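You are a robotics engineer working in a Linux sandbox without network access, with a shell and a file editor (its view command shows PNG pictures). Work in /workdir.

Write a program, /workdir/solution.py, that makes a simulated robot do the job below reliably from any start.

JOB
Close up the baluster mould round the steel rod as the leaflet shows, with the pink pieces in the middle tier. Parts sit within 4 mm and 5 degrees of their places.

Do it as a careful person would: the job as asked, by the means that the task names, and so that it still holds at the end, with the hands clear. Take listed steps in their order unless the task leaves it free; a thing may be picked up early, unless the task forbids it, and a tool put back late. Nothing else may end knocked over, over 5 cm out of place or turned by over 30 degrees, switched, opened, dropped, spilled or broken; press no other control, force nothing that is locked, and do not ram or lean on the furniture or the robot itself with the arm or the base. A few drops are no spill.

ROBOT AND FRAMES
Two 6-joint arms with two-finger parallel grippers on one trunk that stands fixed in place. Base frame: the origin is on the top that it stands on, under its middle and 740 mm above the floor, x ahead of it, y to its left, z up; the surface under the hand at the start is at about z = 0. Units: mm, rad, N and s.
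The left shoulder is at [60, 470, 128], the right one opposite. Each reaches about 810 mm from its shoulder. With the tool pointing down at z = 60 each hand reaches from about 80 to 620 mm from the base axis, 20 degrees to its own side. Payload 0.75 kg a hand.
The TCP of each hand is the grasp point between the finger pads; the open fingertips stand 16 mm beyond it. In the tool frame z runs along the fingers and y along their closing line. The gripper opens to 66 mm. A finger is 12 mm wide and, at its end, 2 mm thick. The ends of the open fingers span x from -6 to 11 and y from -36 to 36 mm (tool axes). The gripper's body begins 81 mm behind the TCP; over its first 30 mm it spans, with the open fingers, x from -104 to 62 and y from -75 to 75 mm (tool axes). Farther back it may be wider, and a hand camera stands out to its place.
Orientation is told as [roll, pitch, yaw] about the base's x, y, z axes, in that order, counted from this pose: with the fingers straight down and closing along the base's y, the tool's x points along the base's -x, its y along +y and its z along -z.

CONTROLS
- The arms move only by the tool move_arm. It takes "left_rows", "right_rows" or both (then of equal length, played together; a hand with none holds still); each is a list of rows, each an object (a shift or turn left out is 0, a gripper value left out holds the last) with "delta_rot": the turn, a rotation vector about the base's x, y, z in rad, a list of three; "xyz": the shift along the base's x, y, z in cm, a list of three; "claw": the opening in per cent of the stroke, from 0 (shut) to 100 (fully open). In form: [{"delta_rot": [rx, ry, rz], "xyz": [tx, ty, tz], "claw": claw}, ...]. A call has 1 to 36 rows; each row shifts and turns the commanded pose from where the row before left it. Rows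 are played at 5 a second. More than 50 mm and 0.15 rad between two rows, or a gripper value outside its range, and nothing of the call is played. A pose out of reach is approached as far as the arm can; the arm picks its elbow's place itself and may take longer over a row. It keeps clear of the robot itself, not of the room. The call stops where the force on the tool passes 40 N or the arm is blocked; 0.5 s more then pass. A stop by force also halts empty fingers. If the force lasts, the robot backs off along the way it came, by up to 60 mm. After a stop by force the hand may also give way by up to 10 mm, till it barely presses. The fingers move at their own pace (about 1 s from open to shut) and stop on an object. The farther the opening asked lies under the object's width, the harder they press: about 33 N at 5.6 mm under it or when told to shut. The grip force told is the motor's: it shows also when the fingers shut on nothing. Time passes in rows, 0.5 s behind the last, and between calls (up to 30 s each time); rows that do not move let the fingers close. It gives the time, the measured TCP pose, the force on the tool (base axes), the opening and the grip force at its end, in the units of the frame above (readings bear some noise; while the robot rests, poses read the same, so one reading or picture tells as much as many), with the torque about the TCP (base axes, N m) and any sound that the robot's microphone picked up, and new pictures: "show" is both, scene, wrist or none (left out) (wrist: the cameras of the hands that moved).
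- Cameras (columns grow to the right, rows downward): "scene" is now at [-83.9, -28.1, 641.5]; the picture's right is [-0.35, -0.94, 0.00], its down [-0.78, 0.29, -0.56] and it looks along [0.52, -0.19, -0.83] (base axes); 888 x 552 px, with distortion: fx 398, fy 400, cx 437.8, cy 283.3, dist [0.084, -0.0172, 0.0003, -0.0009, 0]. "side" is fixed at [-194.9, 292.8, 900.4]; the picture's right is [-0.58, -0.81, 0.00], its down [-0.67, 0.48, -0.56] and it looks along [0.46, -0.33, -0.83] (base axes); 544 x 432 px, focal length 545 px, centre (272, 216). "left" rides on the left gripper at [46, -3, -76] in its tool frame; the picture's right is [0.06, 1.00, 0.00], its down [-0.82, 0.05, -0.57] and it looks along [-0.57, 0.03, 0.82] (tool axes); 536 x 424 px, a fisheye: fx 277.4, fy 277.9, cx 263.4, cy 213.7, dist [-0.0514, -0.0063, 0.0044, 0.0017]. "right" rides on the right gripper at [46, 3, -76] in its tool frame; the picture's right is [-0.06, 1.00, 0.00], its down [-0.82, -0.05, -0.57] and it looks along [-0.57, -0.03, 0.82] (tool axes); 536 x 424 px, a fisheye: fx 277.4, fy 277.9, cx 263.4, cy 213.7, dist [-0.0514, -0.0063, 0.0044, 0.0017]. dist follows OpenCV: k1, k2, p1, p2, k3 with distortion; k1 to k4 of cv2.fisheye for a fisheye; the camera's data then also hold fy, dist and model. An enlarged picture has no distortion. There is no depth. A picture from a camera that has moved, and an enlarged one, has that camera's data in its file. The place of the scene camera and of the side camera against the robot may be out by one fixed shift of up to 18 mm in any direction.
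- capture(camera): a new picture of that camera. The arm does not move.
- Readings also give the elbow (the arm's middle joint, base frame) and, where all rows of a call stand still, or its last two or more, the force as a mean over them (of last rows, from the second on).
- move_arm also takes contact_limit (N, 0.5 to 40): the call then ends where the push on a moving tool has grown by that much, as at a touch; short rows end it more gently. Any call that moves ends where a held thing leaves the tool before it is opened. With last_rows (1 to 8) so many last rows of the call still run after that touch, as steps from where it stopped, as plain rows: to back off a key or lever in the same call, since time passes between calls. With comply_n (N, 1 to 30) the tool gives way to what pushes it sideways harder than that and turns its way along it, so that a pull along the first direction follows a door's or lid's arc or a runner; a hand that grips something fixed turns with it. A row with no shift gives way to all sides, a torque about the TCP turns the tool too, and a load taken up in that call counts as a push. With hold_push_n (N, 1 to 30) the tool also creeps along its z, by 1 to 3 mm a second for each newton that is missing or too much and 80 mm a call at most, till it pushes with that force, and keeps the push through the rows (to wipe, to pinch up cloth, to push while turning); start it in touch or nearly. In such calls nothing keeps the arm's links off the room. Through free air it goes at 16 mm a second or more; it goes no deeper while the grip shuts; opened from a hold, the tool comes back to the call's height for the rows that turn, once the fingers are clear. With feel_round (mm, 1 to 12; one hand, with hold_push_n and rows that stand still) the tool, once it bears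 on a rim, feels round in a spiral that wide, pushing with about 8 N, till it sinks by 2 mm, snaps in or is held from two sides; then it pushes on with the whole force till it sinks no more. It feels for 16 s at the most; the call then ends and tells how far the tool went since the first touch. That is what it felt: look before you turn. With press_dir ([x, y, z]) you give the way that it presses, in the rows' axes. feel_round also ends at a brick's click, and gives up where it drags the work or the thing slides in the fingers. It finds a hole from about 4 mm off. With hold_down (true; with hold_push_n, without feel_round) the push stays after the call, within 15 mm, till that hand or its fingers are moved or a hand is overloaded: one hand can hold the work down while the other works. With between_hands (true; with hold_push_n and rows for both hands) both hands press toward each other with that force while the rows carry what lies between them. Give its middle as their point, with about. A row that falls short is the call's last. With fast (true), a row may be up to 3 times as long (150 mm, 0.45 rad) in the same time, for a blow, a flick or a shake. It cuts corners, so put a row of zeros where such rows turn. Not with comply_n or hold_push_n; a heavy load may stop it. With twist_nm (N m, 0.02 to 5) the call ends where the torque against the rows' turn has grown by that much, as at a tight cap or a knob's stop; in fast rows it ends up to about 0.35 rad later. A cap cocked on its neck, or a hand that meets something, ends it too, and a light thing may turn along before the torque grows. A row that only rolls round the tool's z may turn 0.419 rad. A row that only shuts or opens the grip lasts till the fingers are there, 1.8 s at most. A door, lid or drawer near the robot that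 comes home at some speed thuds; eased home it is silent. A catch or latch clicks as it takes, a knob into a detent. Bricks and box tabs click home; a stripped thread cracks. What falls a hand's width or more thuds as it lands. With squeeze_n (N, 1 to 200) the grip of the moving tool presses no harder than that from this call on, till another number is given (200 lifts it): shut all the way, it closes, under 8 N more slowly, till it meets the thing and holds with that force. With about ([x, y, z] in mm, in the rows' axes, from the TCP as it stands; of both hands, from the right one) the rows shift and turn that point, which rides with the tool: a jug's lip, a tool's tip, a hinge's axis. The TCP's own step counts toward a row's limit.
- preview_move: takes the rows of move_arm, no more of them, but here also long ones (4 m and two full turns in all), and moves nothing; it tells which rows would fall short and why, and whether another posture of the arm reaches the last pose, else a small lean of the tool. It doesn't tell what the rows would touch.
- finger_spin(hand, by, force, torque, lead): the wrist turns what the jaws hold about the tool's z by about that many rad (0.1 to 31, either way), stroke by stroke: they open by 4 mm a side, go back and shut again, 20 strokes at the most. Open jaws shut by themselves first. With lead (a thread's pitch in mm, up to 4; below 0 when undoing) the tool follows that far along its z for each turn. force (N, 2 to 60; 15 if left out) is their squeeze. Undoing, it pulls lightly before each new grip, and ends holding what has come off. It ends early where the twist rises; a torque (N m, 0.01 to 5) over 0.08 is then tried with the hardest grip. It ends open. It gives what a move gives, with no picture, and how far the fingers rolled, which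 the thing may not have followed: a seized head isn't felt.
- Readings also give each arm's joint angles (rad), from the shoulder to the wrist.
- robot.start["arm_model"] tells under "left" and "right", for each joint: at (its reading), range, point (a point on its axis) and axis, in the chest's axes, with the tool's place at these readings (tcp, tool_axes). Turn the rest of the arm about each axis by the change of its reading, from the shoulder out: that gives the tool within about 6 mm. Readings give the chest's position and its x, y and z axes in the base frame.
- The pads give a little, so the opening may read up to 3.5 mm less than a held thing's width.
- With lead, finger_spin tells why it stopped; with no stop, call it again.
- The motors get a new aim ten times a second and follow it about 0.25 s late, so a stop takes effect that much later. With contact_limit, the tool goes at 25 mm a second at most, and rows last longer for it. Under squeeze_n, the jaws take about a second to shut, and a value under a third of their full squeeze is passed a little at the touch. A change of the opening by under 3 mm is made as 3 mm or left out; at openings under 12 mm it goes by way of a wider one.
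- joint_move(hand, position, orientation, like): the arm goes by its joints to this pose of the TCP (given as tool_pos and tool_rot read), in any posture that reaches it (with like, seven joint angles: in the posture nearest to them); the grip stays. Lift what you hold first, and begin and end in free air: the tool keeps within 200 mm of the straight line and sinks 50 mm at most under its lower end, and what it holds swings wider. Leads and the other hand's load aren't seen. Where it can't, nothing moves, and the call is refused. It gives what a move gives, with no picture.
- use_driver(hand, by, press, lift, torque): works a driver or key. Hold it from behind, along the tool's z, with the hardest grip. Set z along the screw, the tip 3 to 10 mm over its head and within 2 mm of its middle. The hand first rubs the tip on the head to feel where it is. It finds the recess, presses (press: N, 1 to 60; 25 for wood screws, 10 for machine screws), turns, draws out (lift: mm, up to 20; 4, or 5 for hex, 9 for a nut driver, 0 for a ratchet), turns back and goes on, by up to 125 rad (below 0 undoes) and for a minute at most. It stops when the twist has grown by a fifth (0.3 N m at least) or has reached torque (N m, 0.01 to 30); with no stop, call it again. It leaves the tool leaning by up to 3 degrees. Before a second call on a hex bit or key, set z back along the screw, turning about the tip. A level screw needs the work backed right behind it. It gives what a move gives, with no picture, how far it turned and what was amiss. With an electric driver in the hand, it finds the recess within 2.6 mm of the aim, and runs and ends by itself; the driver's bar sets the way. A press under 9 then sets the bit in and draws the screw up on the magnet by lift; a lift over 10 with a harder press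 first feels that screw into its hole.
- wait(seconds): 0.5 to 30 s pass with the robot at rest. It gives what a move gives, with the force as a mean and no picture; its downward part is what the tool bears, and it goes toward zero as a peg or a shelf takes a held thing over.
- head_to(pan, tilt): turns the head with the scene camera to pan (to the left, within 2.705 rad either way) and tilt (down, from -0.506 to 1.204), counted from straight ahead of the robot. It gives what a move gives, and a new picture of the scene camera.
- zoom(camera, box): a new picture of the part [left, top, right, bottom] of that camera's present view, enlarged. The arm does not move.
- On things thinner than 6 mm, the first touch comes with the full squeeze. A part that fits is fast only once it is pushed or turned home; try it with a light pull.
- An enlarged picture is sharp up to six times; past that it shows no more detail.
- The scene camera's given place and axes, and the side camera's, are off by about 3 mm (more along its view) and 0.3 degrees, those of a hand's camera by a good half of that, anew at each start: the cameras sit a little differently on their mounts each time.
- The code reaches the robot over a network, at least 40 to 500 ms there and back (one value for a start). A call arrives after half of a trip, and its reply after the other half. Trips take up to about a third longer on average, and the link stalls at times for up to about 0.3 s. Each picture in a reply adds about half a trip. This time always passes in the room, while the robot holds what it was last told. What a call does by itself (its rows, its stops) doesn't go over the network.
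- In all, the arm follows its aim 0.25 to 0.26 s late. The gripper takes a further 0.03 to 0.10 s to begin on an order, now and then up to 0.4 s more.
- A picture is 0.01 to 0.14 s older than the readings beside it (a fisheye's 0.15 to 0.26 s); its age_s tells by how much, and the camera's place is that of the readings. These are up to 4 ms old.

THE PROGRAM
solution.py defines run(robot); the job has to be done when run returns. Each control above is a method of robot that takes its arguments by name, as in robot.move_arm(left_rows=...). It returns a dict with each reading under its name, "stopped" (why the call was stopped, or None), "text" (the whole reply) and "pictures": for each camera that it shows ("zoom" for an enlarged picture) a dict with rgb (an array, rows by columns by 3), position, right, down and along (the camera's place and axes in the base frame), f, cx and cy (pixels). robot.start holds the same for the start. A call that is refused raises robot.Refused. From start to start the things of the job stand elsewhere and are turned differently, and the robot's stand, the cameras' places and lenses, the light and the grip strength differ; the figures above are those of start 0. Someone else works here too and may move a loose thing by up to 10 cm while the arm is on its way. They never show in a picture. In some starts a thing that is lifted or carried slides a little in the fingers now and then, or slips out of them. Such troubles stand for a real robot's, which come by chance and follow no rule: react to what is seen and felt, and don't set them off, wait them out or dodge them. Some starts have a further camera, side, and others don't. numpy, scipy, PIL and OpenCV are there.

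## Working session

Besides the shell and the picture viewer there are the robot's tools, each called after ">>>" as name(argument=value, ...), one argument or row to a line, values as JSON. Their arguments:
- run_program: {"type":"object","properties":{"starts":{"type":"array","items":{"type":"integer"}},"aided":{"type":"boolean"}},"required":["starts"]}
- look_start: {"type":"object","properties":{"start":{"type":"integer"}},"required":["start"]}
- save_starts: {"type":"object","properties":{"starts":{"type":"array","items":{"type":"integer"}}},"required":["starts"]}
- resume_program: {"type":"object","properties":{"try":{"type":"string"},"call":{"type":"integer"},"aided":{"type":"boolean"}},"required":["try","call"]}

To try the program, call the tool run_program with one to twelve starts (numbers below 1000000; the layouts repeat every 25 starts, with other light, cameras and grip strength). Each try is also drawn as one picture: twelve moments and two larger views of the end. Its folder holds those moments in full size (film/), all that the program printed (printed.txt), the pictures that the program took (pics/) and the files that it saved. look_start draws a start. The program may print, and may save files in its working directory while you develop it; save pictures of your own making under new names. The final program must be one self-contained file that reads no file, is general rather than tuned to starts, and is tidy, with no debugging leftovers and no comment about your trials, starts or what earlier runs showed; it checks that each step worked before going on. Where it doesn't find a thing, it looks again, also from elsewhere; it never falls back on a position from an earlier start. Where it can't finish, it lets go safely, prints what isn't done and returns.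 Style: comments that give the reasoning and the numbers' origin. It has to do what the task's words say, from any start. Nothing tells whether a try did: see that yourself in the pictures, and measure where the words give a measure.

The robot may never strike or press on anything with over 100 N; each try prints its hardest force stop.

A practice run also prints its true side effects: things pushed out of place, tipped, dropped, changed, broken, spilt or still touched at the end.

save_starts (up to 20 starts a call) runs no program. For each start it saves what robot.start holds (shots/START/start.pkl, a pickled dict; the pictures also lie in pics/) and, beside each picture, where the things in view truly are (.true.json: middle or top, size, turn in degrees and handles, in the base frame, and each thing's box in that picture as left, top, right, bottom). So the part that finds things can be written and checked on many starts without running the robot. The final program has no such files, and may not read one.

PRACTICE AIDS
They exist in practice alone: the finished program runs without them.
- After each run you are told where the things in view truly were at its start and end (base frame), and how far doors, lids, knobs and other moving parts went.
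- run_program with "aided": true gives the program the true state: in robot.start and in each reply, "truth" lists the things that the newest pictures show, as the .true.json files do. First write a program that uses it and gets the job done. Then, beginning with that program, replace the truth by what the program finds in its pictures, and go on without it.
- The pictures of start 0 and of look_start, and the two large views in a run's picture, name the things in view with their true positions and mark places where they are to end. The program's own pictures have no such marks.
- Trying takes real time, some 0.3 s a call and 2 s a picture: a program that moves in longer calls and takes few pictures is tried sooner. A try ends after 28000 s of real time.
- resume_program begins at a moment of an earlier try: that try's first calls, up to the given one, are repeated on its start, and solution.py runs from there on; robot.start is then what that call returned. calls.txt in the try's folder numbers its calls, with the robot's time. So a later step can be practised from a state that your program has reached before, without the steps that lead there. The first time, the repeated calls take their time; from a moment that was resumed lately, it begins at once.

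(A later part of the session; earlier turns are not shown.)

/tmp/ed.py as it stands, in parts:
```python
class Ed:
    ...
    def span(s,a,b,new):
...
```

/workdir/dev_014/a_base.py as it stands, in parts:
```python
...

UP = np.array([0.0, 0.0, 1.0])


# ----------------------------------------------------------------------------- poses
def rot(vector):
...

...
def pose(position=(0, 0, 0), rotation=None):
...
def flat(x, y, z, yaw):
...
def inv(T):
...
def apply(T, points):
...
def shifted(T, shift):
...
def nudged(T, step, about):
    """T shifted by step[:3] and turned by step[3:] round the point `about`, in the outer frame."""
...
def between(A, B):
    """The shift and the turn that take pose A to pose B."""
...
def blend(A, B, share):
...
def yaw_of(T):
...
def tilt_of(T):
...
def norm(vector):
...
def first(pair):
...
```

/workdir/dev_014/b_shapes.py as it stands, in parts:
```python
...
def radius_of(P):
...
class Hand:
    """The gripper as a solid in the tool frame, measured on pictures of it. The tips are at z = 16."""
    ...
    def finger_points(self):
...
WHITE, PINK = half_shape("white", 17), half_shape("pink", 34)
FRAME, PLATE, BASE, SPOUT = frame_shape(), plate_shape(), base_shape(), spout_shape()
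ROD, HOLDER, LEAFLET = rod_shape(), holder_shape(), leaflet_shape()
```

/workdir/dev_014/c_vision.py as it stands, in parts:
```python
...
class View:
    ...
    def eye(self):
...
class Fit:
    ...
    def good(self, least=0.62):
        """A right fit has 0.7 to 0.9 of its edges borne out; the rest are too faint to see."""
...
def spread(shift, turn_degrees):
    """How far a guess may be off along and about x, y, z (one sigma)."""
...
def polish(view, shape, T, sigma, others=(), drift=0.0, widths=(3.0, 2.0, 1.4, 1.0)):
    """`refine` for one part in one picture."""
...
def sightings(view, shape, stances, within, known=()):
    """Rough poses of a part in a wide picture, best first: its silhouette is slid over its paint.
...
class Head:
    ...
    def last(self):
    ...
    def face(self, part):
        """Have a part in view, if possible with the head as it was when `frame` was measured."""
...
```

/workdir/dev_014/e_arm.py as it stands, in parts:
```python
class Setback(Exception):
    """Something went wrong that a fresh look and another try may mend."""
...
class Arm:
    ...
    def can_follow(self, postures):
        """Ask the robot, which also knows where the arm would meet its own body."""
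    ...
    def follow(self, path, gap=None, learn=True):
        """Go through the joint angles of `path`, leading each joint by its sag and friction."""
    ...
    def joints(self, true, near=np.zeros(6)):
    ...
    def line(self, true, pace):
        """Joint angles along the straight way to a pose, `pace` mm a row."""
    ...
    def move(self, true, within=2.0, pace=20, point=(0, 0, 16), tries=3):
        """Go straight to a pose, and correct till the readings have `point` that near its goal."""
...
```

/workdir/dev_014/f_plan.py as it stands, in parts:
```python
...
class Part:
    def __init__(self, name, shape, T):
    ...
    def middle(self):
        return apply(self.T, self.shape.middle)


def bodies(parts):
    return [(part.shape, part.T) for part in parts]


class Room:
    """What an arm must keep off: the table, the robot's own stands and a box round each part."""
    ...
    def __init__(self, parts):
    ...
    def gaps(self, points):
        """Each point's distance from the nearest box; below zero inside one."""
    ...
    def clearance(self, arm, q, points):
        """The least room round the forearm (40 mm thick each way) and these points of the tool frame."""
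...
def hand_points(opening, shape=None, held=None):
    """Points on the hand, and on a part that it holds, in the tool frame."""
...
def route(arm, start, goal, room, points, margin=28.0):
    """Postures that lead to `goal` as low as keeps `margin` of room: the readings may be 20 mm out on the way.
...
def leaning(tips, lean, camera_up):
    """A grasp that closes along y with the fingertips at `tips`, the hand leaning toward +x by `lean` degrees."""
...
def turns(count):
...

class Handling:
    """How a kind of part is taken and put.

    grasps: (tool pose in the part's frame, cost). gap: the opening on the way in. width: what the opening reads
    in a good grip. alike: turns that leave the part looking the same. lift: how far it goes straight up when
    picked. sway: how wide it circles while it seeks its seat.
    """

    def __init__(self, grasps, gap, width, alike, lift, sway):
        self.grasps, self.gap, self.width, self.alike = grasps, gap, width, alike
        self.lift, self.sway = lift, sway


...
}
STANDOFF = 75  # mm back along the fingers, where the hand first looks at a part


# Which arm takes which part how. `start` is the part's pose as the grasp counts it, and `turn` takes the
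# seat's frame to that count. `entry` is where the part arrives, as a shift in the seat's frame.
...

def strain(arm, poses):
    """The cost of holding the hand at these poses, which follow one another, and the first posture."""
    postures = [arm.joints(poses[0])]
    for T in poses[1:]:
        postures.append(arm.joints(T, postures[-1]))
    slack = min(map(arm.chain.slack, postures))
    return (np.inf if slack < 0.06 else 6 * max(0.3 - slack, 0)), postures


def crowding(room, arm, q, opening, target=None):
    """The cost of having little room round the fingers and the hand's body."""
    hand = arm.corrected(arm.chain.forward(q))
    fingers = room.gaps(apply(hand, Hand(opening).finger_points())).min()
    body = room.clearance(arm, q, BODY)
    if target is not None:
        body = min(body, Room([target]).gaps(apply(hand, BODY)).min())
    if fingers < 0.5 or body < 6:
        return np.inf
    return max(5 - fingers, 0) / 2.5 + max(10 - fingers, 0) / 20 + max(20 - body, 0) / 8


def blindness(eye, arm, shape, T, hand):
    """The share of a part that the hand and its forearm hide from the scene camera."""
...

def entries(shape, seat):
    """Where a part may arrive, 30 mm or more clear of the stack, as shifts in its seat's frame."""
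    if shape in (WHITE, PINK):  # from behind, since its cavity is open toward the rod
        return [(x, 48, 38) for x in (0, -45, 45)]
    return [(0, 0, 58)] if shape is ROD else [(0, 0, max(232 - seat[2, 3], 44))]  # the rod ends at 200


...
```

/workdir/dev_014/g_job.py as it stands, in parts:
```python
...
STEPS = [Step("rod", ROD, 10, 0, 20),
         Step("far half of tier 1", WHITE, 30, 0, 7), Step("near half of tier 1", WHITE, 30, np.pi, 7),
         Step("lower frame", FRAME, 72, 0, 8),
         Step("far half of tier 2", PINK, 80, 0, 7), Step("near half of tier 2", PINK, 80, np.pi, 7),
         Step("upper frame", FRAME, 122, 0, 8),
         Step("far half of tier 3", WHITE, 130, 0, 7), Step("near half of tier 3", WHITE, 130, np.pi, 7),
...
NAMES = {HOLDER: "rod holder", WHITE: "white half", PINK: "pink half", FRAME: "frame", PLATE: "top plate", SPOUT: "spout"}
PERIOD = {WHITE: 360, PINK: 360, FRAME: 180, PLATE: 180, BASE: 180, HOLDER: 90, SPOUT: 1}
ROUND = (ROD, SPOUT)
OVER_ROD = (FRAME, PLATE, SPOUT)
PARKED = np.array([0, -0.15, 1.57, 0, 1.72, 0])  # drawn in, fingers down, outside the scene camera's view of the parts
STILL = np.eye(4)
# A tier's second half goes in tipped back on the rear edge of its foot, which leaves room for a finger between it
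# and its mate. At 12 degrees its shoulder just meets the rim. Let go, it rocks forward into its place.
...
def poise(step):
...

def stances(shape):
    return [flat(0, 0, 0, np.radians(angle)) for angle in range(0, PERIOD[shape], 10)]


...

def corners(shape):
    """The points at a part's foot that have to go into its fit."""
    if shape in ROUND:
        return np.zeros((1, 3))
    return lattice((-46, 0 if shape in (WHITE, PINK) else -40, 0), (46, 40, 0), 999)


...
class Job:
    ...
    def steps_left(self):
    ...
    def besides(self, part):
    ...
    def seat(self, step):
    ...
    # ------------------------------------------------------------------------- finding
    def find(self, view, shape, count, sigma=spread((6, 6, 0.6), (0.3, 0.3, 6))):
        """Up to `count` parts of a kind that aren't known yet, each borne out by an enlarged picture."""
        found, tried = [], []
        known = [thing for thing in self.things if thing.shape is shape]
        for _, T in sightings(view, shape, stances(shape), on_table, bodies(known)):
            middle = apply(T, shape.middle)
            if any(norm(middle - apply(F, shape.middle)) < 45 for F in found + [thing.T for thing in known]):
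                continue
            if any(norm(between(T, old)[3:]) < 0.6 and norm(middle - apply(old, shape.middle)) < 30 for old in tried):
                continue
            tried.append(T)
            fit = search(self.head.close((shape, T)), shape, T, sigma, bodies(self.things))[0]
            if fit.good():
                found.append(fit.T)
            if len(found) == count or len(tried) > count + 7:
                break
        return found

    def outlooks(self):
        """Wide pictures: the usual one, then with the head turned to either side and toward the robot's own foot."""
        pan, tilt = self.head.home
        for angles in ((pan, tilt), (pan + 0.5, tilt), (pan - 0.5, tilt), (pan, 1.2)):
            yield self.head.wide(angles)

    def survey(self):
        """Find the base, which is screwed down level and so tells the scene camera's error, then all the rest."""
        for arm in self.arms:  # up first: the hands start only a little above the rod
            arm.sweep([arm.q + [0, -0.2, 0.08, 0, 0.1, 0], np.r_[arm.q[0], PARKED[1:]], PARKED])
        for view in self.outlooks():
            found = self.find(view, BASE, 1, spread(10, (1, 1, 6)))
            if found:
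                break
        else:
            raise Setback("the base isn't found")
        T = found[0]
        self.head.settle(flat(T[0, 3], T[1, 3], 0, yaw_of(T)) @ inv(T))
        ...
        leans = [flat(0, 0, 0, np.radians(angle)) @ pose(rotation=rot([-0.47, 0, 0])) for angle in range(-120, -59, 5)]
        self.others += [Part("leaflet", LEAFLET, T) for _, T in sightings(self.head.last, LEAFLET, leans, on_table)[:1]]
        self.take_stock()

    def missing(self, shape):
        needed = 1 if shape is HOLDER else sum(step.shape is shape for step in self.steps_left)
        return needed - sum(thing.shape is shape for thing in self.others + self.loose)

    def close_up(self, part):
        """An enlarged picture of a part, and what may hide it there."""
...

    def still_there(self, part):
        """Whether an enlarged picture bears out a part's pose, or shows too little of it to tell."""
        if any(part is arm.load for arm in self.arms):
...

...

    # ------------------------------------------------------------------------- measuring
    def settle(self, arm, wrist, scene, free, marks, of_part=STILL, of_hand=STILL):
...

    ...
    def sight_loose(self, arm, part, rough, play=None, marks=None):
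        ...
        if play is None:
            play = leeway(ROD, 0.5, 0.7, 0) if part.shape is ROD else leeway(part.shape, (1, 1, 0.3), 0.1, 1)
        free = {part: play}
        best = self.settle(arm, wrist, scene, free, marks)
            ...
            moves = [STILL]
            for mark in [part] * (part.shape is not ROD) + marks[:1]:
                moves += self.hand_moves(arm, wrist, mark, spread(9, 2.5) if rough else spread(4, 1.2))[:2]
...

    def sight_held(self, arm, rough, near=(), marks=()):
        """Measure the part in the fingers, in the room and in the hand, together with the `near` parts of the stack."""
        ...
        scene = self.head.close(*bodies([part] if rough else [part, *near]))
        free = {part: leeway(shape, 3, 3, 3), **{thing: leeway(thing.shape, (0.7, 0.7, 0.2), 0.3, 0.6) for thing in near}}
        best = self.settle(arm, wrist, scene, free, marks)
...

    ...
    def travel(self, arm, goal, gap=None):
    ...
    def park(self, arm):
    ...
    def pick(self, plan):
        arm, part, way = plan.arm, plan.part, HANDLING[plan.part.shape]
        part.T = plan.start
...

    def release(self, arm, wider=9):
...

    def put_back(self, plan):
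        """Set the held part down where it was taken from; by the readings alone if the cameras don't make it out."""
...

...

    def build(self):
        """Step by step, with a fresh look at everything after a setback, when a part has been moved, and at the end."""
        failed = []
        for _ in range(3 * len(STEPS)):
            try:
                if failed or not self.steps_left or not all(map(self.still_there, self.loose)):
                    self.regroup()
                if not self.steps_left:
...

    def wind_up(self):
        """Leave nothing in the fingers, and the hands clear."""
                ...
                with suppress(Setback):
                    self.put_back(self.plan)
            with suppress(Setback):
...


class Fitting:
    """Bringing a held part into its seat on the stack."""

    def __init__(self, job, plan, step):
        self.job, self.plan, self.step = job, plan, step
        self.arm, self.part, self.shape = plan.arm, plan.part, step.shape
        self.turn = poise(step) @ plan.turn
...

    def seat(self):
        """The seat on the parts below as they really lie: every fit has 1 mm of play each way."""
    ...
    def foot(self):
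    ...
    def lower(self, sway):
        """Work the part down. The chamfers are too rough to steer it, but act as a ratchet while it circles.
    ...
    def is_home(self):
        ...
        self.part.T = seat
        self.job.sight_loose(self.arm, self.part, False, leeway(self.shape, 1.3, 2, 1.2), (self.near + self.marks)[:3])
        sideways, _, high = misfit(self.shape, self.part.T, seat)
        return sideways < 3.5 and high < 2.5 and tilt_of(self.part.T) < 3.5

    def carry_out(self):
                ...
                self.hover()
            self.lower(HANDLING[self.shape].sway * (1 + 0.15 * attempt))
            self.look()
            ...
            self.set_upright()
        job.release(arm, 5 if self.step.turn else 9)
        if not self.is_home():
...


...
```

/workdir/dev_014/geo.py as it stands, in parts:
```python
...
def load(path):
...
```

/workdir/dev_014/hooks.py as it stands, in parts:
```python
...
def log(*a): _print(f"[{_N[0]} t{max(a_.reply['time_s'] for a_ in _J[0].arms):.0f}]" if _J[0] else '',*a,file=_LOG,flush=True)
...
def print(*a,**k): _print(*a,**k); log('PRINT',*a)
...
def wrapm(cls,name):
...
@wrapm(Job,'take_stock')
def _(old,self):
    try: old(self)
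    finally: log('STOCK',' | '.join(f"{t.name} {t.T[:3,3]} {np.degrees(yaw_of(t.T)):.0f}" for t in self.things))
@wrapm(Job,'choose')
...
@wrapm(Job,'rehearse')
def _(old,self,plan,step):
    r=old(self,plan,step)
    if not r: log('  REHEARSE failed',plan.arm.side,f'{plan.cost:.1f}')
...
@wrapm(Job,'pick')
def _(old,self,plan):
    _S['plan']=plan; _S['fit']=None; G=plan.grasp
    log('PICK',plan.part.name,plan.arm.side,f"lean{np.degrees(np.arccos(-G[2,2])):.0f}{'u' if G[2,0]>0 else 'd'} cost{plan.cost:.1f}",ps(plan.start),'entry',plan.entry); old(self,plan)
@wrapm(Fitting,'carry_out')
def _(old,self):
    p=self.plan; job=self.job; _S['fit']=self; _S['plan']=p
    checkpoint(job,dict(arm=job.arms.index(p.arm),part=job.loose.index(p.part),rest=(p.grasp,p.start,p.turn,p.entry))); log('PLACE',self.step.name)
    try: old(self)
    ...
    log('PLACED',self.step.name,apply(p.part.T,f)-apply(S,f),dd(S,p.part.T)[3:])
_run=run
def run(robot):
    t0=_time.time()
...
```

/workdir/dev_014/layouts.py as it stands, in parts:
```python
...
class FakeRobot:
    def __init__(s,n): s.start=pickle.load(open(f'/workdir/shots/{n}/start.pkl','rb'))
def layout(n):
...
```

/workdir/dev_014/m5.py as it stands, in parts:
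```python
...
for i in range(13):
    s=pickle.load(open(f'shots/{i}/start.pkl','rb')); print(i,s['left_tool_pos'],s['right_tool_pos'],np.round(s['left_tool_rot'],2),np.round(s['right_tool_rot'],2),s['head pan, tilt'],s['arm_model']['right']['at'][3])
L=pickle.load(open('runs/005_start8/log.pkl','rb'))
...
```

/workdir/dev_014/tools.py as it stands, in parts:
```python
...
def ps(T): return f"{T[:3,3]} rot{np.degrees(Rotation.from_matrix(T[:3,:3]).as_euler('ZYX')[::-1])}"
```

View /workdir/runs/014_start0/film/08_683s.png

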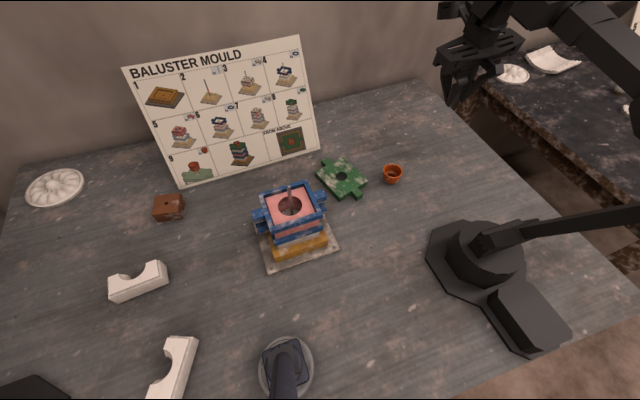

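```bash
cd /workdir && python3 - <<'EOF'
exec(open('/workdir/dev/ed.txt').read())
f=Ed('f_plan.py')
f.rep('''        return apply(self.T, self.shape.middle)

''','''        return apply(self.T, self.shape.middle)

    @property
    def bottom(self):
        return apply(self.T, self.shape.points)[:, 2].min()

''')
f.span('class Handling:','STANDOFF = 75','''def end_over_end(shape):
    """The half turn about y that swaps a part's top and foot."""
    return nudged(STILL, np.array([0, 0, 0, 0, np.pi, 0]), shape.middle)


def resting(shape, roll=0, pitch=0):
    """A part rolled about x, then pitched about y (degrees), lying on the table with its middle over the origin."""
    part = Part("", shape, pose(rotation=Rotation.from_euler("xy", (roll, pitch), degrees=True).as_matrix()))
    return shifted(part.T, -np.r_[part.middle[:2], part.bottom])


# How a kind of part is taken and put. grasps: (tool pose in the part's frame, cost). gap: the opening on the way
# in. width: what the opening reads in a good grip, the part's width less the pads' give. alike: turns that leave
# the part looking the same. lift: how far it goes straight up when picked. If it is only shifted, it is let go at
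# the pose `rest` and comes to lie at `lands`.
Handling = namedtuple("Handling", "grasps gap width alike lift rest lands", defaults=(None, None))


def half_handling():
    """A half is taken at one end, between its parting face and its back: no other flat faces fit the fingers.

    The tips go to the middle of what the cavity leaves of the parting face, 6 mm below the spigot.
    """
    grasps = [(leaning((side * (41 - lean / 40), 22, 36), side * lean, up), abs(lean - 28) / 20 + 0.8 * (not up))
              for side in (1, -1) for lean in (4, 12, 20, 28, 36, 44) for up in (True, False)]
    return Handling(grasps, 60, (40, 47), [STILL, end_over_end(WHITE)], 45, resting(WHITE))


def lug_handling(shape):
    """A frame or the plate is taken across a lug; the tips stay 4 mm above the table."""
    grasps = [(leaning((69, 0, 4), lean, up), abs(lean - 25) / 30 + 0.2 * (not up))
              for lean in (0, 8, 16, 24, 32, 40) for up in (True, False)]
    return Handling(grasps, 42, (17, 23), turns(2), 40, resting(shape))


def spout_handling():
    """The spout is taken across its cone, with the pads past the middle."""
    grasps = [(leaning((-lean / 8, 0, 20), lean, up), abs(lean - 25) / 30 + 0.5 * (not up))
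              for lean in (10, 20, 30, 40) for up in (True, False)]
    return Handling(grasps, 66, (45, 53), turns(12), 40, resting(SPOUT))


def rod_handling():
    """The rod is taken low down and from the side, so that its top passes the hand's body and camera."""
    grasps = [(leaning((-3, 0, height), lean, False), abs(lean - 40) / 20 + (height - 70) / 30)
              for lean in (30, 35, 40, 45, 50) for height in (70, 80, 90)]
    return Handling(grasps, 34, (3.5, 9), turns(12) + [end_over_end(ROD) @ turn for turn in turns(12)], 62)


HANDLING = {WHITE: half_handling(), PINK: half_handling(), FRAME: lug_handling(FRAME), PLATE: lug_handling(PLATE),
            SPOUT: spout_handling(), ROD: rod_handling()}


def turning(shape, rolls, tips, **changes):
    """For a part that has fallen by one of these `rolls`: a hand that leans 45 degrees can give it a quarter turn."""
    grasps = [(inv(resting(shape, roll)) @ leaning(tips, lean, up), abs(lean - 45) / 20 + 0.3 * (not up))
              for roll in rolls for lean in (37, 45, 53) for up in (True, False)]
    return HANDLING[shape]._replace(grasps=grasps, **changes)


# The usual grasps also take a half that stands on its end, and a rod or spout that lies on its side. So a half on
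# its face or back is stood on its end, held between top and foot; a spout on its rim is laid on its cone, which
# tapers by 6 degrees. The plate on its top is raised on a lug to 15 degrees past upright, and tips over.
TURNING = {shape: turning(shape, (90, -90), (30, 0, 24), gap=66, width=(46, 53), rest=resting(shape, 0, -90))
           for shape in (WHITE, PINK)}
TURNING[SPOUT] = turning(SPOUT, (180,), (-4, 0, 12), rest=resting(SPOUT, 180, -96))
TURNING[PLATE] = turning(PLATE, (180,), (69, 0, 6), rest=pose((70, 0, 0)) @ resting(PLATE, 180, -105),
                         lands=resting(PLATE))
''')
f.span('# Which arm takes which part how.','def strain','''# Which arm takes which part how. `start` is the part's pose as the grasp counts it, and `turn` takes the frame
# of `seat` to that count. `entry` is where the part arrives, as a shift in the seat's frame. `step` is the
# leaflet's step that this does, or None if the part is only shifted on the table.
Plan = namedtuple("Plan", "cost arm part way grasp start seat turn entry step")


''')
f.rep('''    fingers = room.gaps(apply(hand, Hand(opening).finger_points())).min()
''','''    fingers = apply(hand, Hand(opening).finger_points())
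    if fingers[:, 2].min() < -4:  # a tip's corner may touch the table
        return np.inf
    fingers = room.gaps(fingers).min()
''')
f.span('def entries(shape, seat):',None,'''def entries(step):
    """Where a part may arrive, 30 mm or more clear of the stack, as shifts in its seat's frame."""
    if step is None:
        return [(0, 0, 45)]
    if step.shape in (WHITE, PINK):  # from behind, since its cavity is open toward the rod
        return [(x, 48, 38) for x in (0, -45, 45)]
    return [(0, 0, 58)] if step.shape is ROD else [(0, 0, max(232 - step.height, 44))]  # the rod ends at 200


def arriving(T, seat, entry):
    return shifted(T, rot(UP * yaw_of(seat)) @ entry)


def from_above(way, T, grasp):
    """The turns of a part at T with which this grasp points the fingers down, give or take 70 degrees."""
    return [turn for turn in way.alike if (T @ turn @ grasp)[2, 2] < -0.34]


def ways_to_put(arm, shape, way, grasp, seat, step, room, eye):
    """For one grasp: (cost, the turn of the seat, the entry, the posture there)."""
    for turn in from_above(way, seat, grasp):
        hand = seat @ turn @ grasp
        for entry in entries(step):
            cost, postures = strain(arm, [hand @ pose((0, 0, -50)), hand, arriving(hand, seat, entry)])
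            if cost < np.inf:
                cost += crowding(room, arm, postures[1], np.mean(way.width) + 4) + 0.5 * abs(postures[1][3])
            if cost < np.inf:
                yield cost + 3 * blindness(eye, arm, shape, seat, hand) + abs(entry[0]) / 300, turn, entry, postures[-1]


def ways_to_take(arm, part, way, grasp, room, eye):
    """For one grasp: (cost, the part, its pose turned as the grasp counts it, the posture there)."""
    for turn in from_above(way, part.T, grasp):
        hand = part.T @ turn @ grasp
        cost, postures = strain(arm, [hand @ pose((0, 0, -STANDOFF)), hand, shifted(hand, UP * way.lift)])
        if cost < np.inf:
            cost += crowding(room, arm, postures[1], way.gap, part) + 0.3 * abs(postures[1][3])
        if cost < np.inf:
            cost += max(25 - room.clearance(arm, postures[0], hand_points(way.gap)), 0) / 5
            yield cost + blindness(eye, arm, part.shape, part.T, hand), part, part.T @ turn, postures[1]


def plans(arms, parts, way, seat, step, things, eye, mates=()):
    """Every way to bring one of these like parts to the seat. A finger may brush its `mates` there."""
    whole = Room([thing for thing in things if thing not in mates])
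    rooms = [Room([thing for thing in things if thing is not part]) for part in parts]
    found = []
    for arm in arms:
        for grasp, grasp_cost in way.grasps:
            takes = [take for part, room in zip(parts, rooms) for take in ways_to_take(arm, part, way, grasp, room, eye)]
            puts = list(ways_to_put(arm, parts[0].shape, way, grasp, seat, step, whole, eye)) if takes else []
            for take_cost, part, start, q in takes if puts else ():
                costs = [put[0] + 0.25 * abs(put[3] - q).max() for put in puts]
                _, turn, entry, _ = puts[np.argmin(costs)]
                found.append(Plan(grasp_cost + take_cost + min(costs), arm, part, way, grasp, start, seat, turn, entry, step))
    return found


''')
Ed('a_base.py').rep('UP = np.array([0.0, 0.0, 1.0])\n','UP = np.array([0.0, 0.0, 1.0])\nSTILL = np.eye(4)\n')

g=Ed('g_job.py')
g.rep('STILL = np.eye(4)\n','')
g.rep('''PERIOD = {WHITE: 360, PINK: 360, FRAME: 180, PLATE: 180, BASE: 180, HOLDER: 90, SPOUT: 1}
''','''# How a part can lie, upright first: roll and pitch, and the turn on the table after which it looks the same.
HALF_LIES = [(0, 0, 360), (90, 0, 180), (-90, 0, 180), (0, 90, 360)]
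LIES = {WHITE: HALF_LIES, PINK: HALF_LIES, FRAME: [(0, 0, 180)], PLATE: [(0, 0, 180), (180, 0, 180)],
        SPOUT: [(0, 0, 1), (180, 0, 1), (0, 84, 360)], ROD: [(0, 90, 180)], BASE: [(0, 0, 180)], HOLDER: [(0, 0, 90)]}
''')
g.span('def stances(shape):','def corners','''def stances(shape, upset):
    """The poses in which a part is sought: only upright ones, unless something may have fallen."""
    return [flat(0, 0, 0, np.radians(angle)) @ pose((0, 0, -shape.low[2] * (shape is BASE))) @ resting(shape, roll, pitch)
            for roll, pitch, period in LIES[shape][:None if upset else 1]
            for angle in range(0, period, 3 if shape is ROD else 10)]


def leeway(part, shift, tilt, turn):
    """`spread` for a part: a round one shows no turn while it stands upright, so none is sought."""
    return spread(shift, (tilt, tilt, 0.01 if part.shape in ROUND and abs(part.T[2, 2]) > 0.9 else turn))


def slop(part):
    """How far a part may be from where it was measured or seated. Only the rod can lean in a seat."""
    return leeway(part, (1, 1, 0.3), 1.5 if part.shape is ROD else 0.3, 1)


''')
g.rep(' @ pose((0, 0, -shape.low[2] * (shape is BASE))) @ resting(shape, roll, pitch)',' @ (resting(shape, roll, pitch) if roll or pitch else STILL)')
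g.span('    def find(self, view','    def outlooks','''    def find(self, view, shape, count, upset=False, sigma=spread((6, 6, 0.6), (0.3, 0.3, 6))):
        """Up to `count` parts of a kind that aren't known yet, each borne out by an enlarged picture."""
        def apart(T, poses):
            return all(norm(apply(T, shape.middle) - apply(other, shape.middle)) > 45 for other in poses)

        known = [thing.T for thing in self.things if thing.shape is shape]
        sure, fits, tried = [], [], []
        for _, T in sightings(view, shape, stances(shape, upset), on_table, [(shape, T) for T in known]):
            if not apart(T, known + sure) or not apart(T, [old for old in tried if norm(between(T, old)[3:]) < 0.6]):
                continue
            tried.append(T)
            close, hidden = self.head.close((shape, T)), bodies(self.things)
            fit = search(close, shape, T, sigma, hidden)[0]
            if upset and not fit.good(0.8):  # it may lean on another thing
                leaning_fit = search(close, shape, fit.T, spread(4, 5), hidden)[0]
                fit = leaning_fit if leaning_fit.good(0.8) else fit
            fits.append(fit)
            if fit.good(0.8 if upset else 0.7):  # a part looks much alike from several sides
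                sure.append(fit.T)
            if len(sure) == count or len(tried) > count + 7:
                break
        found = []
        for fit in sorted(fits, key=lambda fit: -fit.support):
            if fit.good() and apart(fit.T, known + found):
                found.append(fit.T)
        return found[:count]

''')
g.rep("found = self.find(view, BASE, 1, spread(10, (1, 1, 6)))","found = self.find(view, BASE, 1, sigma=spread(10, (1, 1, 6)))")
g.rep('''sightings(self.head.last, LEAFLET, leans, on_table)[:1]]
        self.take_stock()''','''sightings(self.head.last, LEAFLET, leans, on_table)[:1]]
        self.take_stock(False)''')
g.span('    def still_there(self, part):','    # ------------------------------------------------------------------------- measuring','''    def is_held(self, part):
        return any(part is arm.load for arm in self.arms)

    def still_there(self, part):
        """Whether an enlarged picture bears out a part's pose, or shows too little of it to tell."""
        if self.is_held(part):
            return True
        view, hidden = self.close_up(part)
        fit = polish(view, part.shape, part.T, slop(part), hidden)
        return fit.good(0.55) or fit.count < 60

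    def trace(self, part):
        """A part that was let go or lost above the table may be home, or askew in its seat. If not, it is sought anew."""
        step = self.steps_left[0]
        if part.shape is step.shape:
            part.T = self.seat(step)
            view, hidden = self.close_up(part)
            home = polish(view, part.shape, part.T, slop(part), hidden)
            askew = search(view, part.shape, part.T, leeway(part, 4, 4, 4), hidden)[0]
            if home.good(max(askew.support - 0.04, 0.62)):
                part.T = home.T
                return self.seated(part)
            if askew.good(0.7):
                part.T = askew.T
                return
        self.loose.remove(part)

    def seated(self, part):
        self.loose.remove(part)
        self.stack.append(part)

    def find_rod(self, upset):
        """The rod stands in its holder, 6 mm up, unless that is seen empty and the rod is found on the table."""
        rods = [Part("rod", ROD, thing.T @ pose((0, 0, 6))) for thing in self.others if thing.shape is HOLDER]
        if upset and not any(map(self.still_there, rods)):
            for view in self.outlooks():
                for T in self.find(view, ROD, 1):
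                    return [Part("rod", ROD, T)]
        return rods

    def take_stock(self, upset):
        """With the arms parked: keep the things that are still in their places, and look for the rest."""
        astray = [part for part in self.loose if part.bottom > 9 and not self.is_held(part)]
        self.others = [thing for thing in self.others if thing.shape is LEAFLET or self.still_there(thing)]
        self.loose = [part for part in self.loose if part in astray or self.still_there(part)]
        while len(self.stack) > 1 and not self.still_there(self.stack[-1]):
            astray.insert(0, self.stack.pop())
            self.loose.append(astray[0])
        for part in astray:
            self.trace(part)
        for view in self.outlooks():
            for shape, name in NAMES.items():
                if self.missing(shape):
                    found = [Part(name, shape, T) for T in self.find(view, shape, self.missing(shape), upset)]
                    (self.others if shape is HOLDER else self.loose).extend(found)
            if not any(map(self.missing, NAMES)):
                break
        if self.missing(ROD):
            self.loose += self.find_rod(upset)

''')
g.rep('''            play = leeway(ROD, 0.5, 0.7, 0) if part.shape is ROD else leeway(part.shape, (1, 1, 0.3), 0.1, 1)
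''','''            play = leeway(part, 0.5, 0.7, 1) if part.shape is ROD else leeway(part, (1, 1, 0.3), 0.1, 1)
''')
g.rep("for mark in [part] * (part.shape is not ROD) + marks[:1]:","for mark in [part, *marks[:1]]:")
g.rep("{part: leeway(shape, 3, 3, 3), **{thing: leeway(thing.shape, (0.7, 0.7, 0.2), 0.3, 0.6) for thing in near}}","{part: leeway(part, 3, 3, 3), **{thing: leeway(thing, (0.7, 0.7, 0.2), 0.3, 0.6) for thing in near}}")
g.rep("arm, part, way = plan.arm, plan.part, HANDLING[plan.part.shape]","arm, part, way = plan.arm, plan.part, plan.way")
g.span('    def put_back(self, plan):','    def build(self):','''    def set_down(self, plan, T):
        """Stand the held part on the table at this pose; by the readings alone if the cameras don't make it out."""
        arm = plan.arm
        self.travel(arm, arm.joints(shifted(T, UP * plan.way.lift) @ inv(arm.held)))
        self.head.face(plan.part)
        for height in (8, -3):  # in the end the soft arm presses it down lightly
            with suppress(Setback):
                self.sight_held(arm, height > 0)
            if not arm.load:
                return
            arm.follow(arm.line(shifted(T, UP * height) @ inv(arm.held), 10 if height > 0 else 3), learn=height > 0)
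        self.release(arm)

    def regroup(self, upset):
        """Get both hands out of the way, with whatever they hold, and see how things stand."""
        for arm in self.arms:
            fingers = apply(arm.true, Hand(arm.opening).finger_points())
            if not arm.load and Room(self.things).gaps(fingers).min() < 15:
                arm.move(arm.true @ pose((0, 0, -45)), 8, pace=8, tries=1)
            self.park(arm)
        self.take_stock(upset)

    # ------------------------------------------------------------------------- deciding
    def fittings(self, parts, step, things):
        return plans(self.arms, parts, HANDLING[step.shape], self.seat(step) @ poise(step), step, things,
                     self.head.last.eye, self.stack[-1:] if step.turn else ())

    def free_spots(self, part):
        """Places within the arms' easy reach that have room for a part; those on its way to the base first."""
        spots = np.array([(x, y, 0) for x in range(170, 500, 80) for y in range(-360, 361, 80)], float)
        spare = Room(self.besides(part)).gaps(spots + 10 * UP) - part.shape.reach
        detour = radius_of(spots - part.middle) + radius_of(spots - self.stack[0].middle)
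        return [spots[k] for k in np.argsort(detour - 4 * spare.clip(None, 60)) if spare[k] > 15]

    def shiftings(self, part, way, spot, step):
        """Plans to set a part down on a spot, such that it can be taken from there to its seat."""
        found = []
        for place in (pose(spot) @ heading for heading in turns(8)):
            moves = plans(self.arms, [part], way, place @ way.rest, None, self.things, self.head.last.eye, [part])
            landed = Part(part.name, part.shape, place @ (way.rest if way.lands is None else way.lands))
            onward = [plan.cost for plan in self.fittings([landed], step, self.besides(part))] if moves else []
            found += [plan._replace(cost=plan.cost + min(onward)) for plan in moves if onward]
        return found

    def options(self, step):
        """Lists of plans: straight to the seat, or else by way of a free spot, if a part lies awkwardly or has fallen."""
        parts = [part for part in self.loose if part.shape is step.shape]
        if not parts:
            raise Setback(f"the {step.name} isn't found")
        place = apply(self.seat(step), step.shape.middle)
        parts = [part for part in parts if norm(part.middle - place) < 45] or parts  # one that hangs in the seat first
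        yield self.fittings(parts, step, self.things)
        for part in parts if step.shape is not ROD else ():
            for spot in self.free_spots(part)[:5]:
                for ways in (HANDLING, TURNING):
                    if step.shape in ways:
                        yield self.shiftings(part, ways[step.shape], spot, step)

    def rehearse(self, plan):
        """Whether there is a clear way to the part and on into its seat, all within the arm's reach."""
        arm, way = plan.arm, plan.way
        taken, put = plan.start @ plan.grasp, plan.seat @ plan.turn @ plan.grasp
        poses = (taken @ pose((0, 0, -STANDOFF)), taken @ pose((0, 0, 6)), shifted(taken, UP * way.lift),
                 arriving(put, plan.seat, plan.entry), shifted(put, -6 * UP))
        standoff, grasp, lifted, entry, seated = map(arm.joints, poses)
        try:
            there = route(arm, arm.q, standoff, Room(self.things), hand_points(way.gap))
            loaded = hand_points(way.width[1], plan.part.shape, inv(plan.grasp))
            onward = route(arm, lifted, entry, Room(self.besides(plan.part)), loaded)
        except Setback:
            return False
        return arm.can_follow(there + [grasp, lifted] + onward + [seated])

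    def choose(self, step, failed):
        """The cheapest plan that can be done. One that is like a failed one costs more."""
        def cost(plan):
            return plan.cost + 0.6 * sum(old.arm is plan.arm and norm(between(old.grasp, plan.grasp)[3:]) < 0.5
                                         for old in failed)

        for options in self.options(step):
            for plan in sorted(options, key=cost)[:20]:
                if self.rehearse(plan):
                    return plan
        raise Setback(f"no arm can take the {step.name}")

    def attempt(self, failed):
        """The next step of the leaflet. After a setback a grip gets a second try; then the part is taken anew."""
        step, plan = self.steps_left[0], self.plan
        if plan and plan.arm.load and (sum(old is plan for old in failed) > 1 or plan.step not in (step, None)):
            self.set_down(plan, plan.start)
        if not (plan and plan.arm.load):
            plan = self.plan = self.choose(step, [old for old in failed if old])
            for arm in self.arms:
                if arm is not plan.arm:
                    self.park(arm)
            self.pick(plan)
        if plan.step:
            Fitting(self, plan).carry_out()
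        else:
            self.set_down(plan, plan.seat @ plan.turn)
            self.regroup(True)
        self.plan = None

''')
g.rep("for _ in range(3 * len(STEPS)):","for _ in range(4 * len(STEPS)):")
g.rep('''self.still_there, self.loose)):
                    self.regroup()''','''self.still_there, self.loose)):
                    self.regroup(bool(failed))''')
g.rep("self.put_back(self.plan)","self.set_down(self.plan, self.plan.start)")
g.rep('''    def __init__(self, job, plan, step):
        self.job, self.plan, self.step = job, plan, step
''','''    def __init__(self, job, plan):
        step = self.step = plan.step
        self.job, self.plan = job, plan
''')
g.rep("leeway(self.shape, 1.3, 2, 1.2)","leeway(self.part, 1.3, 2, 1.2)")
g.rep("return sideways < 3.5 and high < 2.5 and tilt_of(self.part.T) < 3.5","return sideways < 5 and high < 2.5 and tilt_of(self.part.T) < 3.5  # outside its fit it would lie 6 mm too high")
g.rep("self.lower(HANDLING[self.shape].sway * (1 + 0.15 * attempt))","self.lower((1.5 if part.shape is ROD else 2) * (1 + 0.15 * attempt))")
g.rep("job.release(arm, 5 if self.step.turn else 9)","job.release(arm, 5 if self.step.turn else 20 if part.shape is ROD else 9)")

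h=Ed('hooks.py')
h.rep('''def _(old,self):
    try: old(self)
    finally: log('STOCK',' | '.join(f"{t.name} {t.T[:3,3]} {np.degrees(yaw_of(t.T)):.0f}" for t in self.things))''','''def _(old,self,*a):
    try: old(self,*a)
    finally: log('STOCK',' | '.join(f"{t.name} {t.T[:3,3]} {np.degrees(yaw_of(t.T)):.0f}"+(f" TILT {t.T[2,:3]}" if tilt_of(t.T)>2 and t.shape is not LEAFLET else '') for t in self.others+self.loose+self.stack[:1]))''')
h.rep("def _(old,self,plan,step):\n    r=old(self,plan,step)","def _(old,self,plan):\n    r=old(self,plan)")
h.rep("log('PICK',plan.part.name,","log('PICK' if plan.step else f'SHIFT to {ps(plan.seat)}',plan.part.name,")
h.rep("rest=(p.grasp,p.start,p.turn,p.entry)","rest=(p.grasp,p.start,p.seat,p.turn,p.entry)")
h.rep("_run=run\n",'''_search=search
def search(view,shape,guess,*a):
    r=_search(view,shape,guess,*a)
    if _S.get('finding'): log('   cand',shape.colour,ps(guess),'->',f'{r[0].support:.2f}/{r[0].count}',ps(r[0].T))
    return r
@wrapm(Job,'find')
def _(old,self,*a,**k):
    _S['finding']=True
    try: return old(self,*a,**k)
    finally: _S['finding']=False
_run=run
''')
Ed('replay.txt').rep("plan=Plan(0,job.arms[extra['arm']],job.loose[extra['part']],*extra['rest'])","part=job.loose[extra['part']]; plan=Plan(0,job.arms[extra['arm']],part,HANDLING[part.shape],*extra['rest'],job.steps_left[0])")
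EOF
./build.sh
cat > dev/t_plan.txt <<'EOF'
exec(open('/workdir/dev/tools.py').read()); exec(open('/workdir/dev/layouts.py').read())
def desc(p):
    G=p.start@p.grasp; lean=np.degrees(np.arccos(-G[2,2])); up=G[2,0]>0
    return f"{'' if p.step else 'SH'}{p.arm.side[0]}{lean:.0f}{'u' if up else 'd'}:{p.cost:.1f}"
def mkjob(n):
    things=layout(n); r=FakeRobot(n); job=Job(r)
    for a in job.arms: a.q=PARKED.copy(); a.can_follow=lambda p:True
    job.stack=[things[-1]]; job.others=[t for t in things if t.shape in(HOLDER,LEAFLET)]; job.loose=[t for t in things[:-1] if t not in job.others]
    return job
if __name__=='__main__':
  for n in map(int,sys.argv[1:]):
    job=mkjob(n); out=[]; t0=time.time()
    for st in STEPS:
        try: P=job.choose(st,[]); out.append(desc(P)); p=P.part
        except Setback as e: out.append('NONE'); p=[p for p in job.loose if p.shape is st.shape][0]
        p.T=job.seat(st); job.seated(p)
    print(n,round(time.time()-t0),' '.join(out))
EOF
cat > /tmp/f1.py <<'EOF'
__name__='x'
exec(open('/workdir/dev/t_plan.txt').read())
rng=np.random.default_rng(int(sys.argv[1]))
for trial in range(int(sys.argv[2])):
    n=int(rng.integers(13)); k=int(rng.choice([0,1,2,4,5,7,8,8,9,10,10])); job=mkjob(n)
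    for st in STEPS[:k]:
        p=[p for p in job.loose if p.shape is st.shape][0]; p.T=job.seat(st); job.seated(p)
    st=STEPS[k]; same=[p for p in job.loose if p.shape is st.shape]; part=same[0]
    lie=LIES[st.shape][int(rng.integers(len(LIES[st.shape])>1,len(LIES[st.shape])))]
    while True:
        c=blend(part.T,job.stack[0].T,rng.random())[:2,3]+rng.normal(size=2)*60
        T=flat(*c,0,rng.random()*6.28)@resting(st.shape,*lie[:2])
        if Room(job.besides(part)).gaps(apply(T,st.shape.points)).min()>2: break
    part.T=T
    for p in same[1:]: job.loose.remove(p); job.others.append(p)
    out=[]; t0=time.time()
    for _ in range(3):
        try: P=job.choose(st,[])
        except Setback as e: out.append('NONE'); break
        out.append(desc(P))
        if P.step: break
        part.T=P.seat if P.way.lands is None else P.seat@inv(P.way.rest)@P.way.lands
        out.append(str(part.middle[:2].round()))
    print(n,st.name,lie[:2],c.round(),f'gap{Room(job.besides(part)).gaps(apply(T,st.shape.points)).min():.0f}',f'{time.time()-t0:.0f}s',*out,flush=True)
EOF
export OMP_NUM_THREADS=1 OPENBLAS_NUM_THREADS=1; (python3 dev/t_plan.txt 0 3 8 > /tmp/o1 2>&1 &) ; timeout 500 python3 /tmp/f1.py 1 24; cat /tmp/o1
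```

```text
1781 solution.py
6 far half of tier 3 (0, 90) [173. 137.] gap106 4s l62d:1.6
12 far half of tier 2 (0, 90) [237. 225.] gap21 15s SHl62d:3.7 [170. 200.] l28u:1.9
10 far half of tier 3 (0, 90) [310. 153.] gap71 16s SHl70d:4.8 [330. 120.] l44u:2.9
4 far half of tier 1 (0, 90) [210.  79.] gap4 7s SHl62d:5.2 [170. 120.] l28u:1.0
5 far half of tier 3 (90, 0) [290. 198.] gap69 7s SHl45u:6.7 [330. 200.] l62d:2.0
1 near half of tier 2 (90, 0) [342.  49.] gap11 3s SHl37d:6.6 [410. 120.] l62d:2.0
12 spout (0, 84) [ 421. -182.] gap100 3s r51d:4.3
1 spout (180, 0) [ 376. -329.] gap117 4s SHr53d:6.1 [ 330. -280.] r54d:2.9
0 near half of tier 3 (90, 0) [328.  23.] gap11 2s NONE
3 near half of tier 3 (90, 0) [191.  90.] gap62 5s SHl45u:4.0 [250. 120.] l62d:1.9
0 near half of tier 3 (-90, 0) [333.  91.] gap53 6s SHl53d:6.1 [250. 120.] l62u:1.8
8 near half of tier 1 (-90, 0) [360. 326.] gap6 2s NONE
2 near half of tier 3 (0, 90) [280. 154.] gap142 6s SHl62d:3.9 [250. 120.] l28u:2.3
1 near half of tier 1 (-90, 0) [464.  59.] gap21 8s SHr45d:8.9 [ 330. -280.] r70d:2.2
9 near half of tier 3 (-90, 0) [293.  55.] gap20 6s SHl53d:7.1 [330. 120.] l62u:1.8
4 spout (180, 0) [453. -19.] gap27 19s SHl53d:9.9 [490. -40.] r59d:4.5
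12 far half of tier 2 (-90, 0) [120. 228.] gap106 8s SHl45u:3.5 [170. 200.] l62d:1.6
1 far half of tier 2 (-90, 0) [134. 168.] gap61 5s SHl37u:4.4 [170. 200.] r46d:2.3
9 far half of tier 2 (0, 90) [156. 108.] gap44 5s l62d:2.1
1 spout (180, 0) [ 530. -596.] gap205 10s SHr53d:8.2 [ 410. -280.] r54d:3.3
8 top plate (180, 0) [ 476. -174.] gap82 16s SHr45d:3.2 [ 490. -200.] r16u:0.8
5 near half of tier 3 (0, 90) [340. 294.] gap95 1s l62d:1.9
12 spout (180, 0) [464.  -2.] gap38 13s SHr45u:11.5 [ 410. -120.] r44d:3.9
10 near half of tier 3 (-90, 0) [248. 104.] gap20 4s SHl45u:5.3 [250. 120.] l62u:1.7
0 23 l50d:1.7 l28u:0.9 l28d:1.7 r24u:0.9 r44d:2.8 l28d:2.1 r0d:2.4 l28u:1.1 l28d:1.9 r16d:1.5 r20u:1.6
3 19 l50d:1.6 l28u:1.0 l28u:1.2 r24u:0.9 l20d:3.8 l28u:1.1 r8d:1.7 l28u:1.2 l28u:1.1 r24u:0.7 r20u:1.7
8 16 l40d:1.3 l28u:0.8 l28u:1.0 r16u:1.1 l28u:1.0 l28u:0.7 r24u:1.1 l28u:0.9 l28u:0.9 r16u:0.8 r30u:2.6
```

```bash
cd /workdir && python3 - <<'EOF'
exec(open('/workdir/dev/ed.txt').read())
Ed('g_job.py').rep("return needed - sum(thing.shape is shape for thing in self.others + self.loose)","return max(needed - sum(thing.shape is shape for thing in self.others + self.loose), 0)")
import pickle
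sig={n:tuple(pickle.load(open(f'/workdir/shots/{n}/start.pkl','rb'))['left_tool_pos']) for n in range(13)}
open('/workdir/dev/sig.py','w').write('\n_SIG='+repr({k:tuple(map(float,v)) for k,v in sig.items()})+'\ndef which(robot): return min(_SIG,key=lambda n:norm(np.subtract(_SIG[n],robot.start["left_tool_pos"])))\n')
EOF
cat dev/sig.py | cut -c1-400
cat > dev/t1.py <<'EOF'


# ---- practice: topple parts on purpose, then let the program recover
ALL=list(STEPS)
def topple(job,part,way,rest):
    log('TOPPLE',part.name)
    for spot in job.free_spots(part)[:6]:
        opts=[p for h in turns(8) for p in plans(job.arms,[part],way,pose(spot)@h@rest,None,job.things,job.head.last.eye,[part])]
        for plan in sorted(opts,key=first)[:10]:
            if job.rehearse(plan):
                job.plan=plan; job.pick(plan); job.set_down(plan,plan.seat@plan.turn); job.plan=None
                job.park(plan.arm); job.loose.remove(part); before=list(job.loose); job.take_stock(True)
                return [p for p in job.loose if p not in before and p.shape is part.shape][0]
    raise RuntimeError('no topple plan')
def trial(job,step,shape,chain):
    same=[p for p in job.loose if p.shape is shape]; part=min(same,key=lambda p:norm(p.middle-[330,100,0]))
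    for p in same:
        if p is not part: job.loose.remove(p); job.others.append(p)
    step=step._replace(shape=shape); STEPS[:]=[step]*len(same); keep=job.stack[1:]; job.others+=keep; del job.stack[1:]
    for way,rest in chain: part=topple(job,part,way,rest)
    log('RECOVER',part.name)
    for _ in range(5):
        try:
            if shape in (PLATE,SPOUT):
                plan=job.choose(step,[])
                if plan.step:
                    job.plan=plan; job.pick(plan); job.set_down(plan,pose(job.free_spots(plan.part)[0])@flat(0,0,0,yaw_of(plan.seat@plan.turn))); job.park(plan.arm); job.plan=None; print('OK',step.name); return
            job.attempt([])
        except Setback as e: print('setback',e); job.regroup(True)
        if len(job.stack)>1: print('OK',step.name); [job.park(a) for a in job.arms]; return
def _build(job):
    n=which(job.head.robot)
    H=lambda s:HANDLING[s]
    T={1:[(ALL[1],WHITE,[(H(WHITE),resting(WHITE,0,90)),(TURNING[WHITE],resting(WHITE,-90))])],
       2:[(ALL[1],PINK,[(H(PINK),resting(PINK,0,90)),(TURNING[PINK],resting(PINK,90))])],
       4:[(ALL[0],ROD,[(H(ROD),resting(ROD,0,-90))]),(ALL[9],PLATE,[(H(PLATE),pose((70,0,0))@resting(PLATE,0,-105))])],
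       5:[(ALL[10],SPOUT,[(H(SPOUT),resting(SPOUT,0,-84)),(TURNING[SPOUT],resting(SPOUT,180))])]}[n]
    for t in T:
        try: trial(job,*t)
        except (Setback,IndexError,RuntimeError) as e: print('FAILED',repr(e)); log(traceback.format_exc()); job.wind_up()
Job.build=_build
EOF
./build.sh dev/hooks.py dev/sig.py dev/t1.py
```

```text
_SIG={0: (325.5, 140.0, 236.2), 1: (282.1, 67.9, 270.7), 2: (333.7, 119.1, 235.2), 3: (339.2, 103.2, 235.1), 4: (432.0, 388.7, 236.2), 5: (344.1, 238.3, 236.9), 6: (342.4, 92.2, 234.5), 7: (337.7, 108.6, 236.4), 8: (320.9, 269.1, 285.9), 9: (326.0, 139.8, 236.2), 10: (326.9, 136.7, 235.7), 11: (359.7, 214.2, 236.7), 12: (296.2, 296.3, 303.1)}
def which(robot): return min(_SIG,key=lambda n:norm(np.subtract(_SIG[n],robot.start["left_tool_pos"])))
1972 solution.py
```

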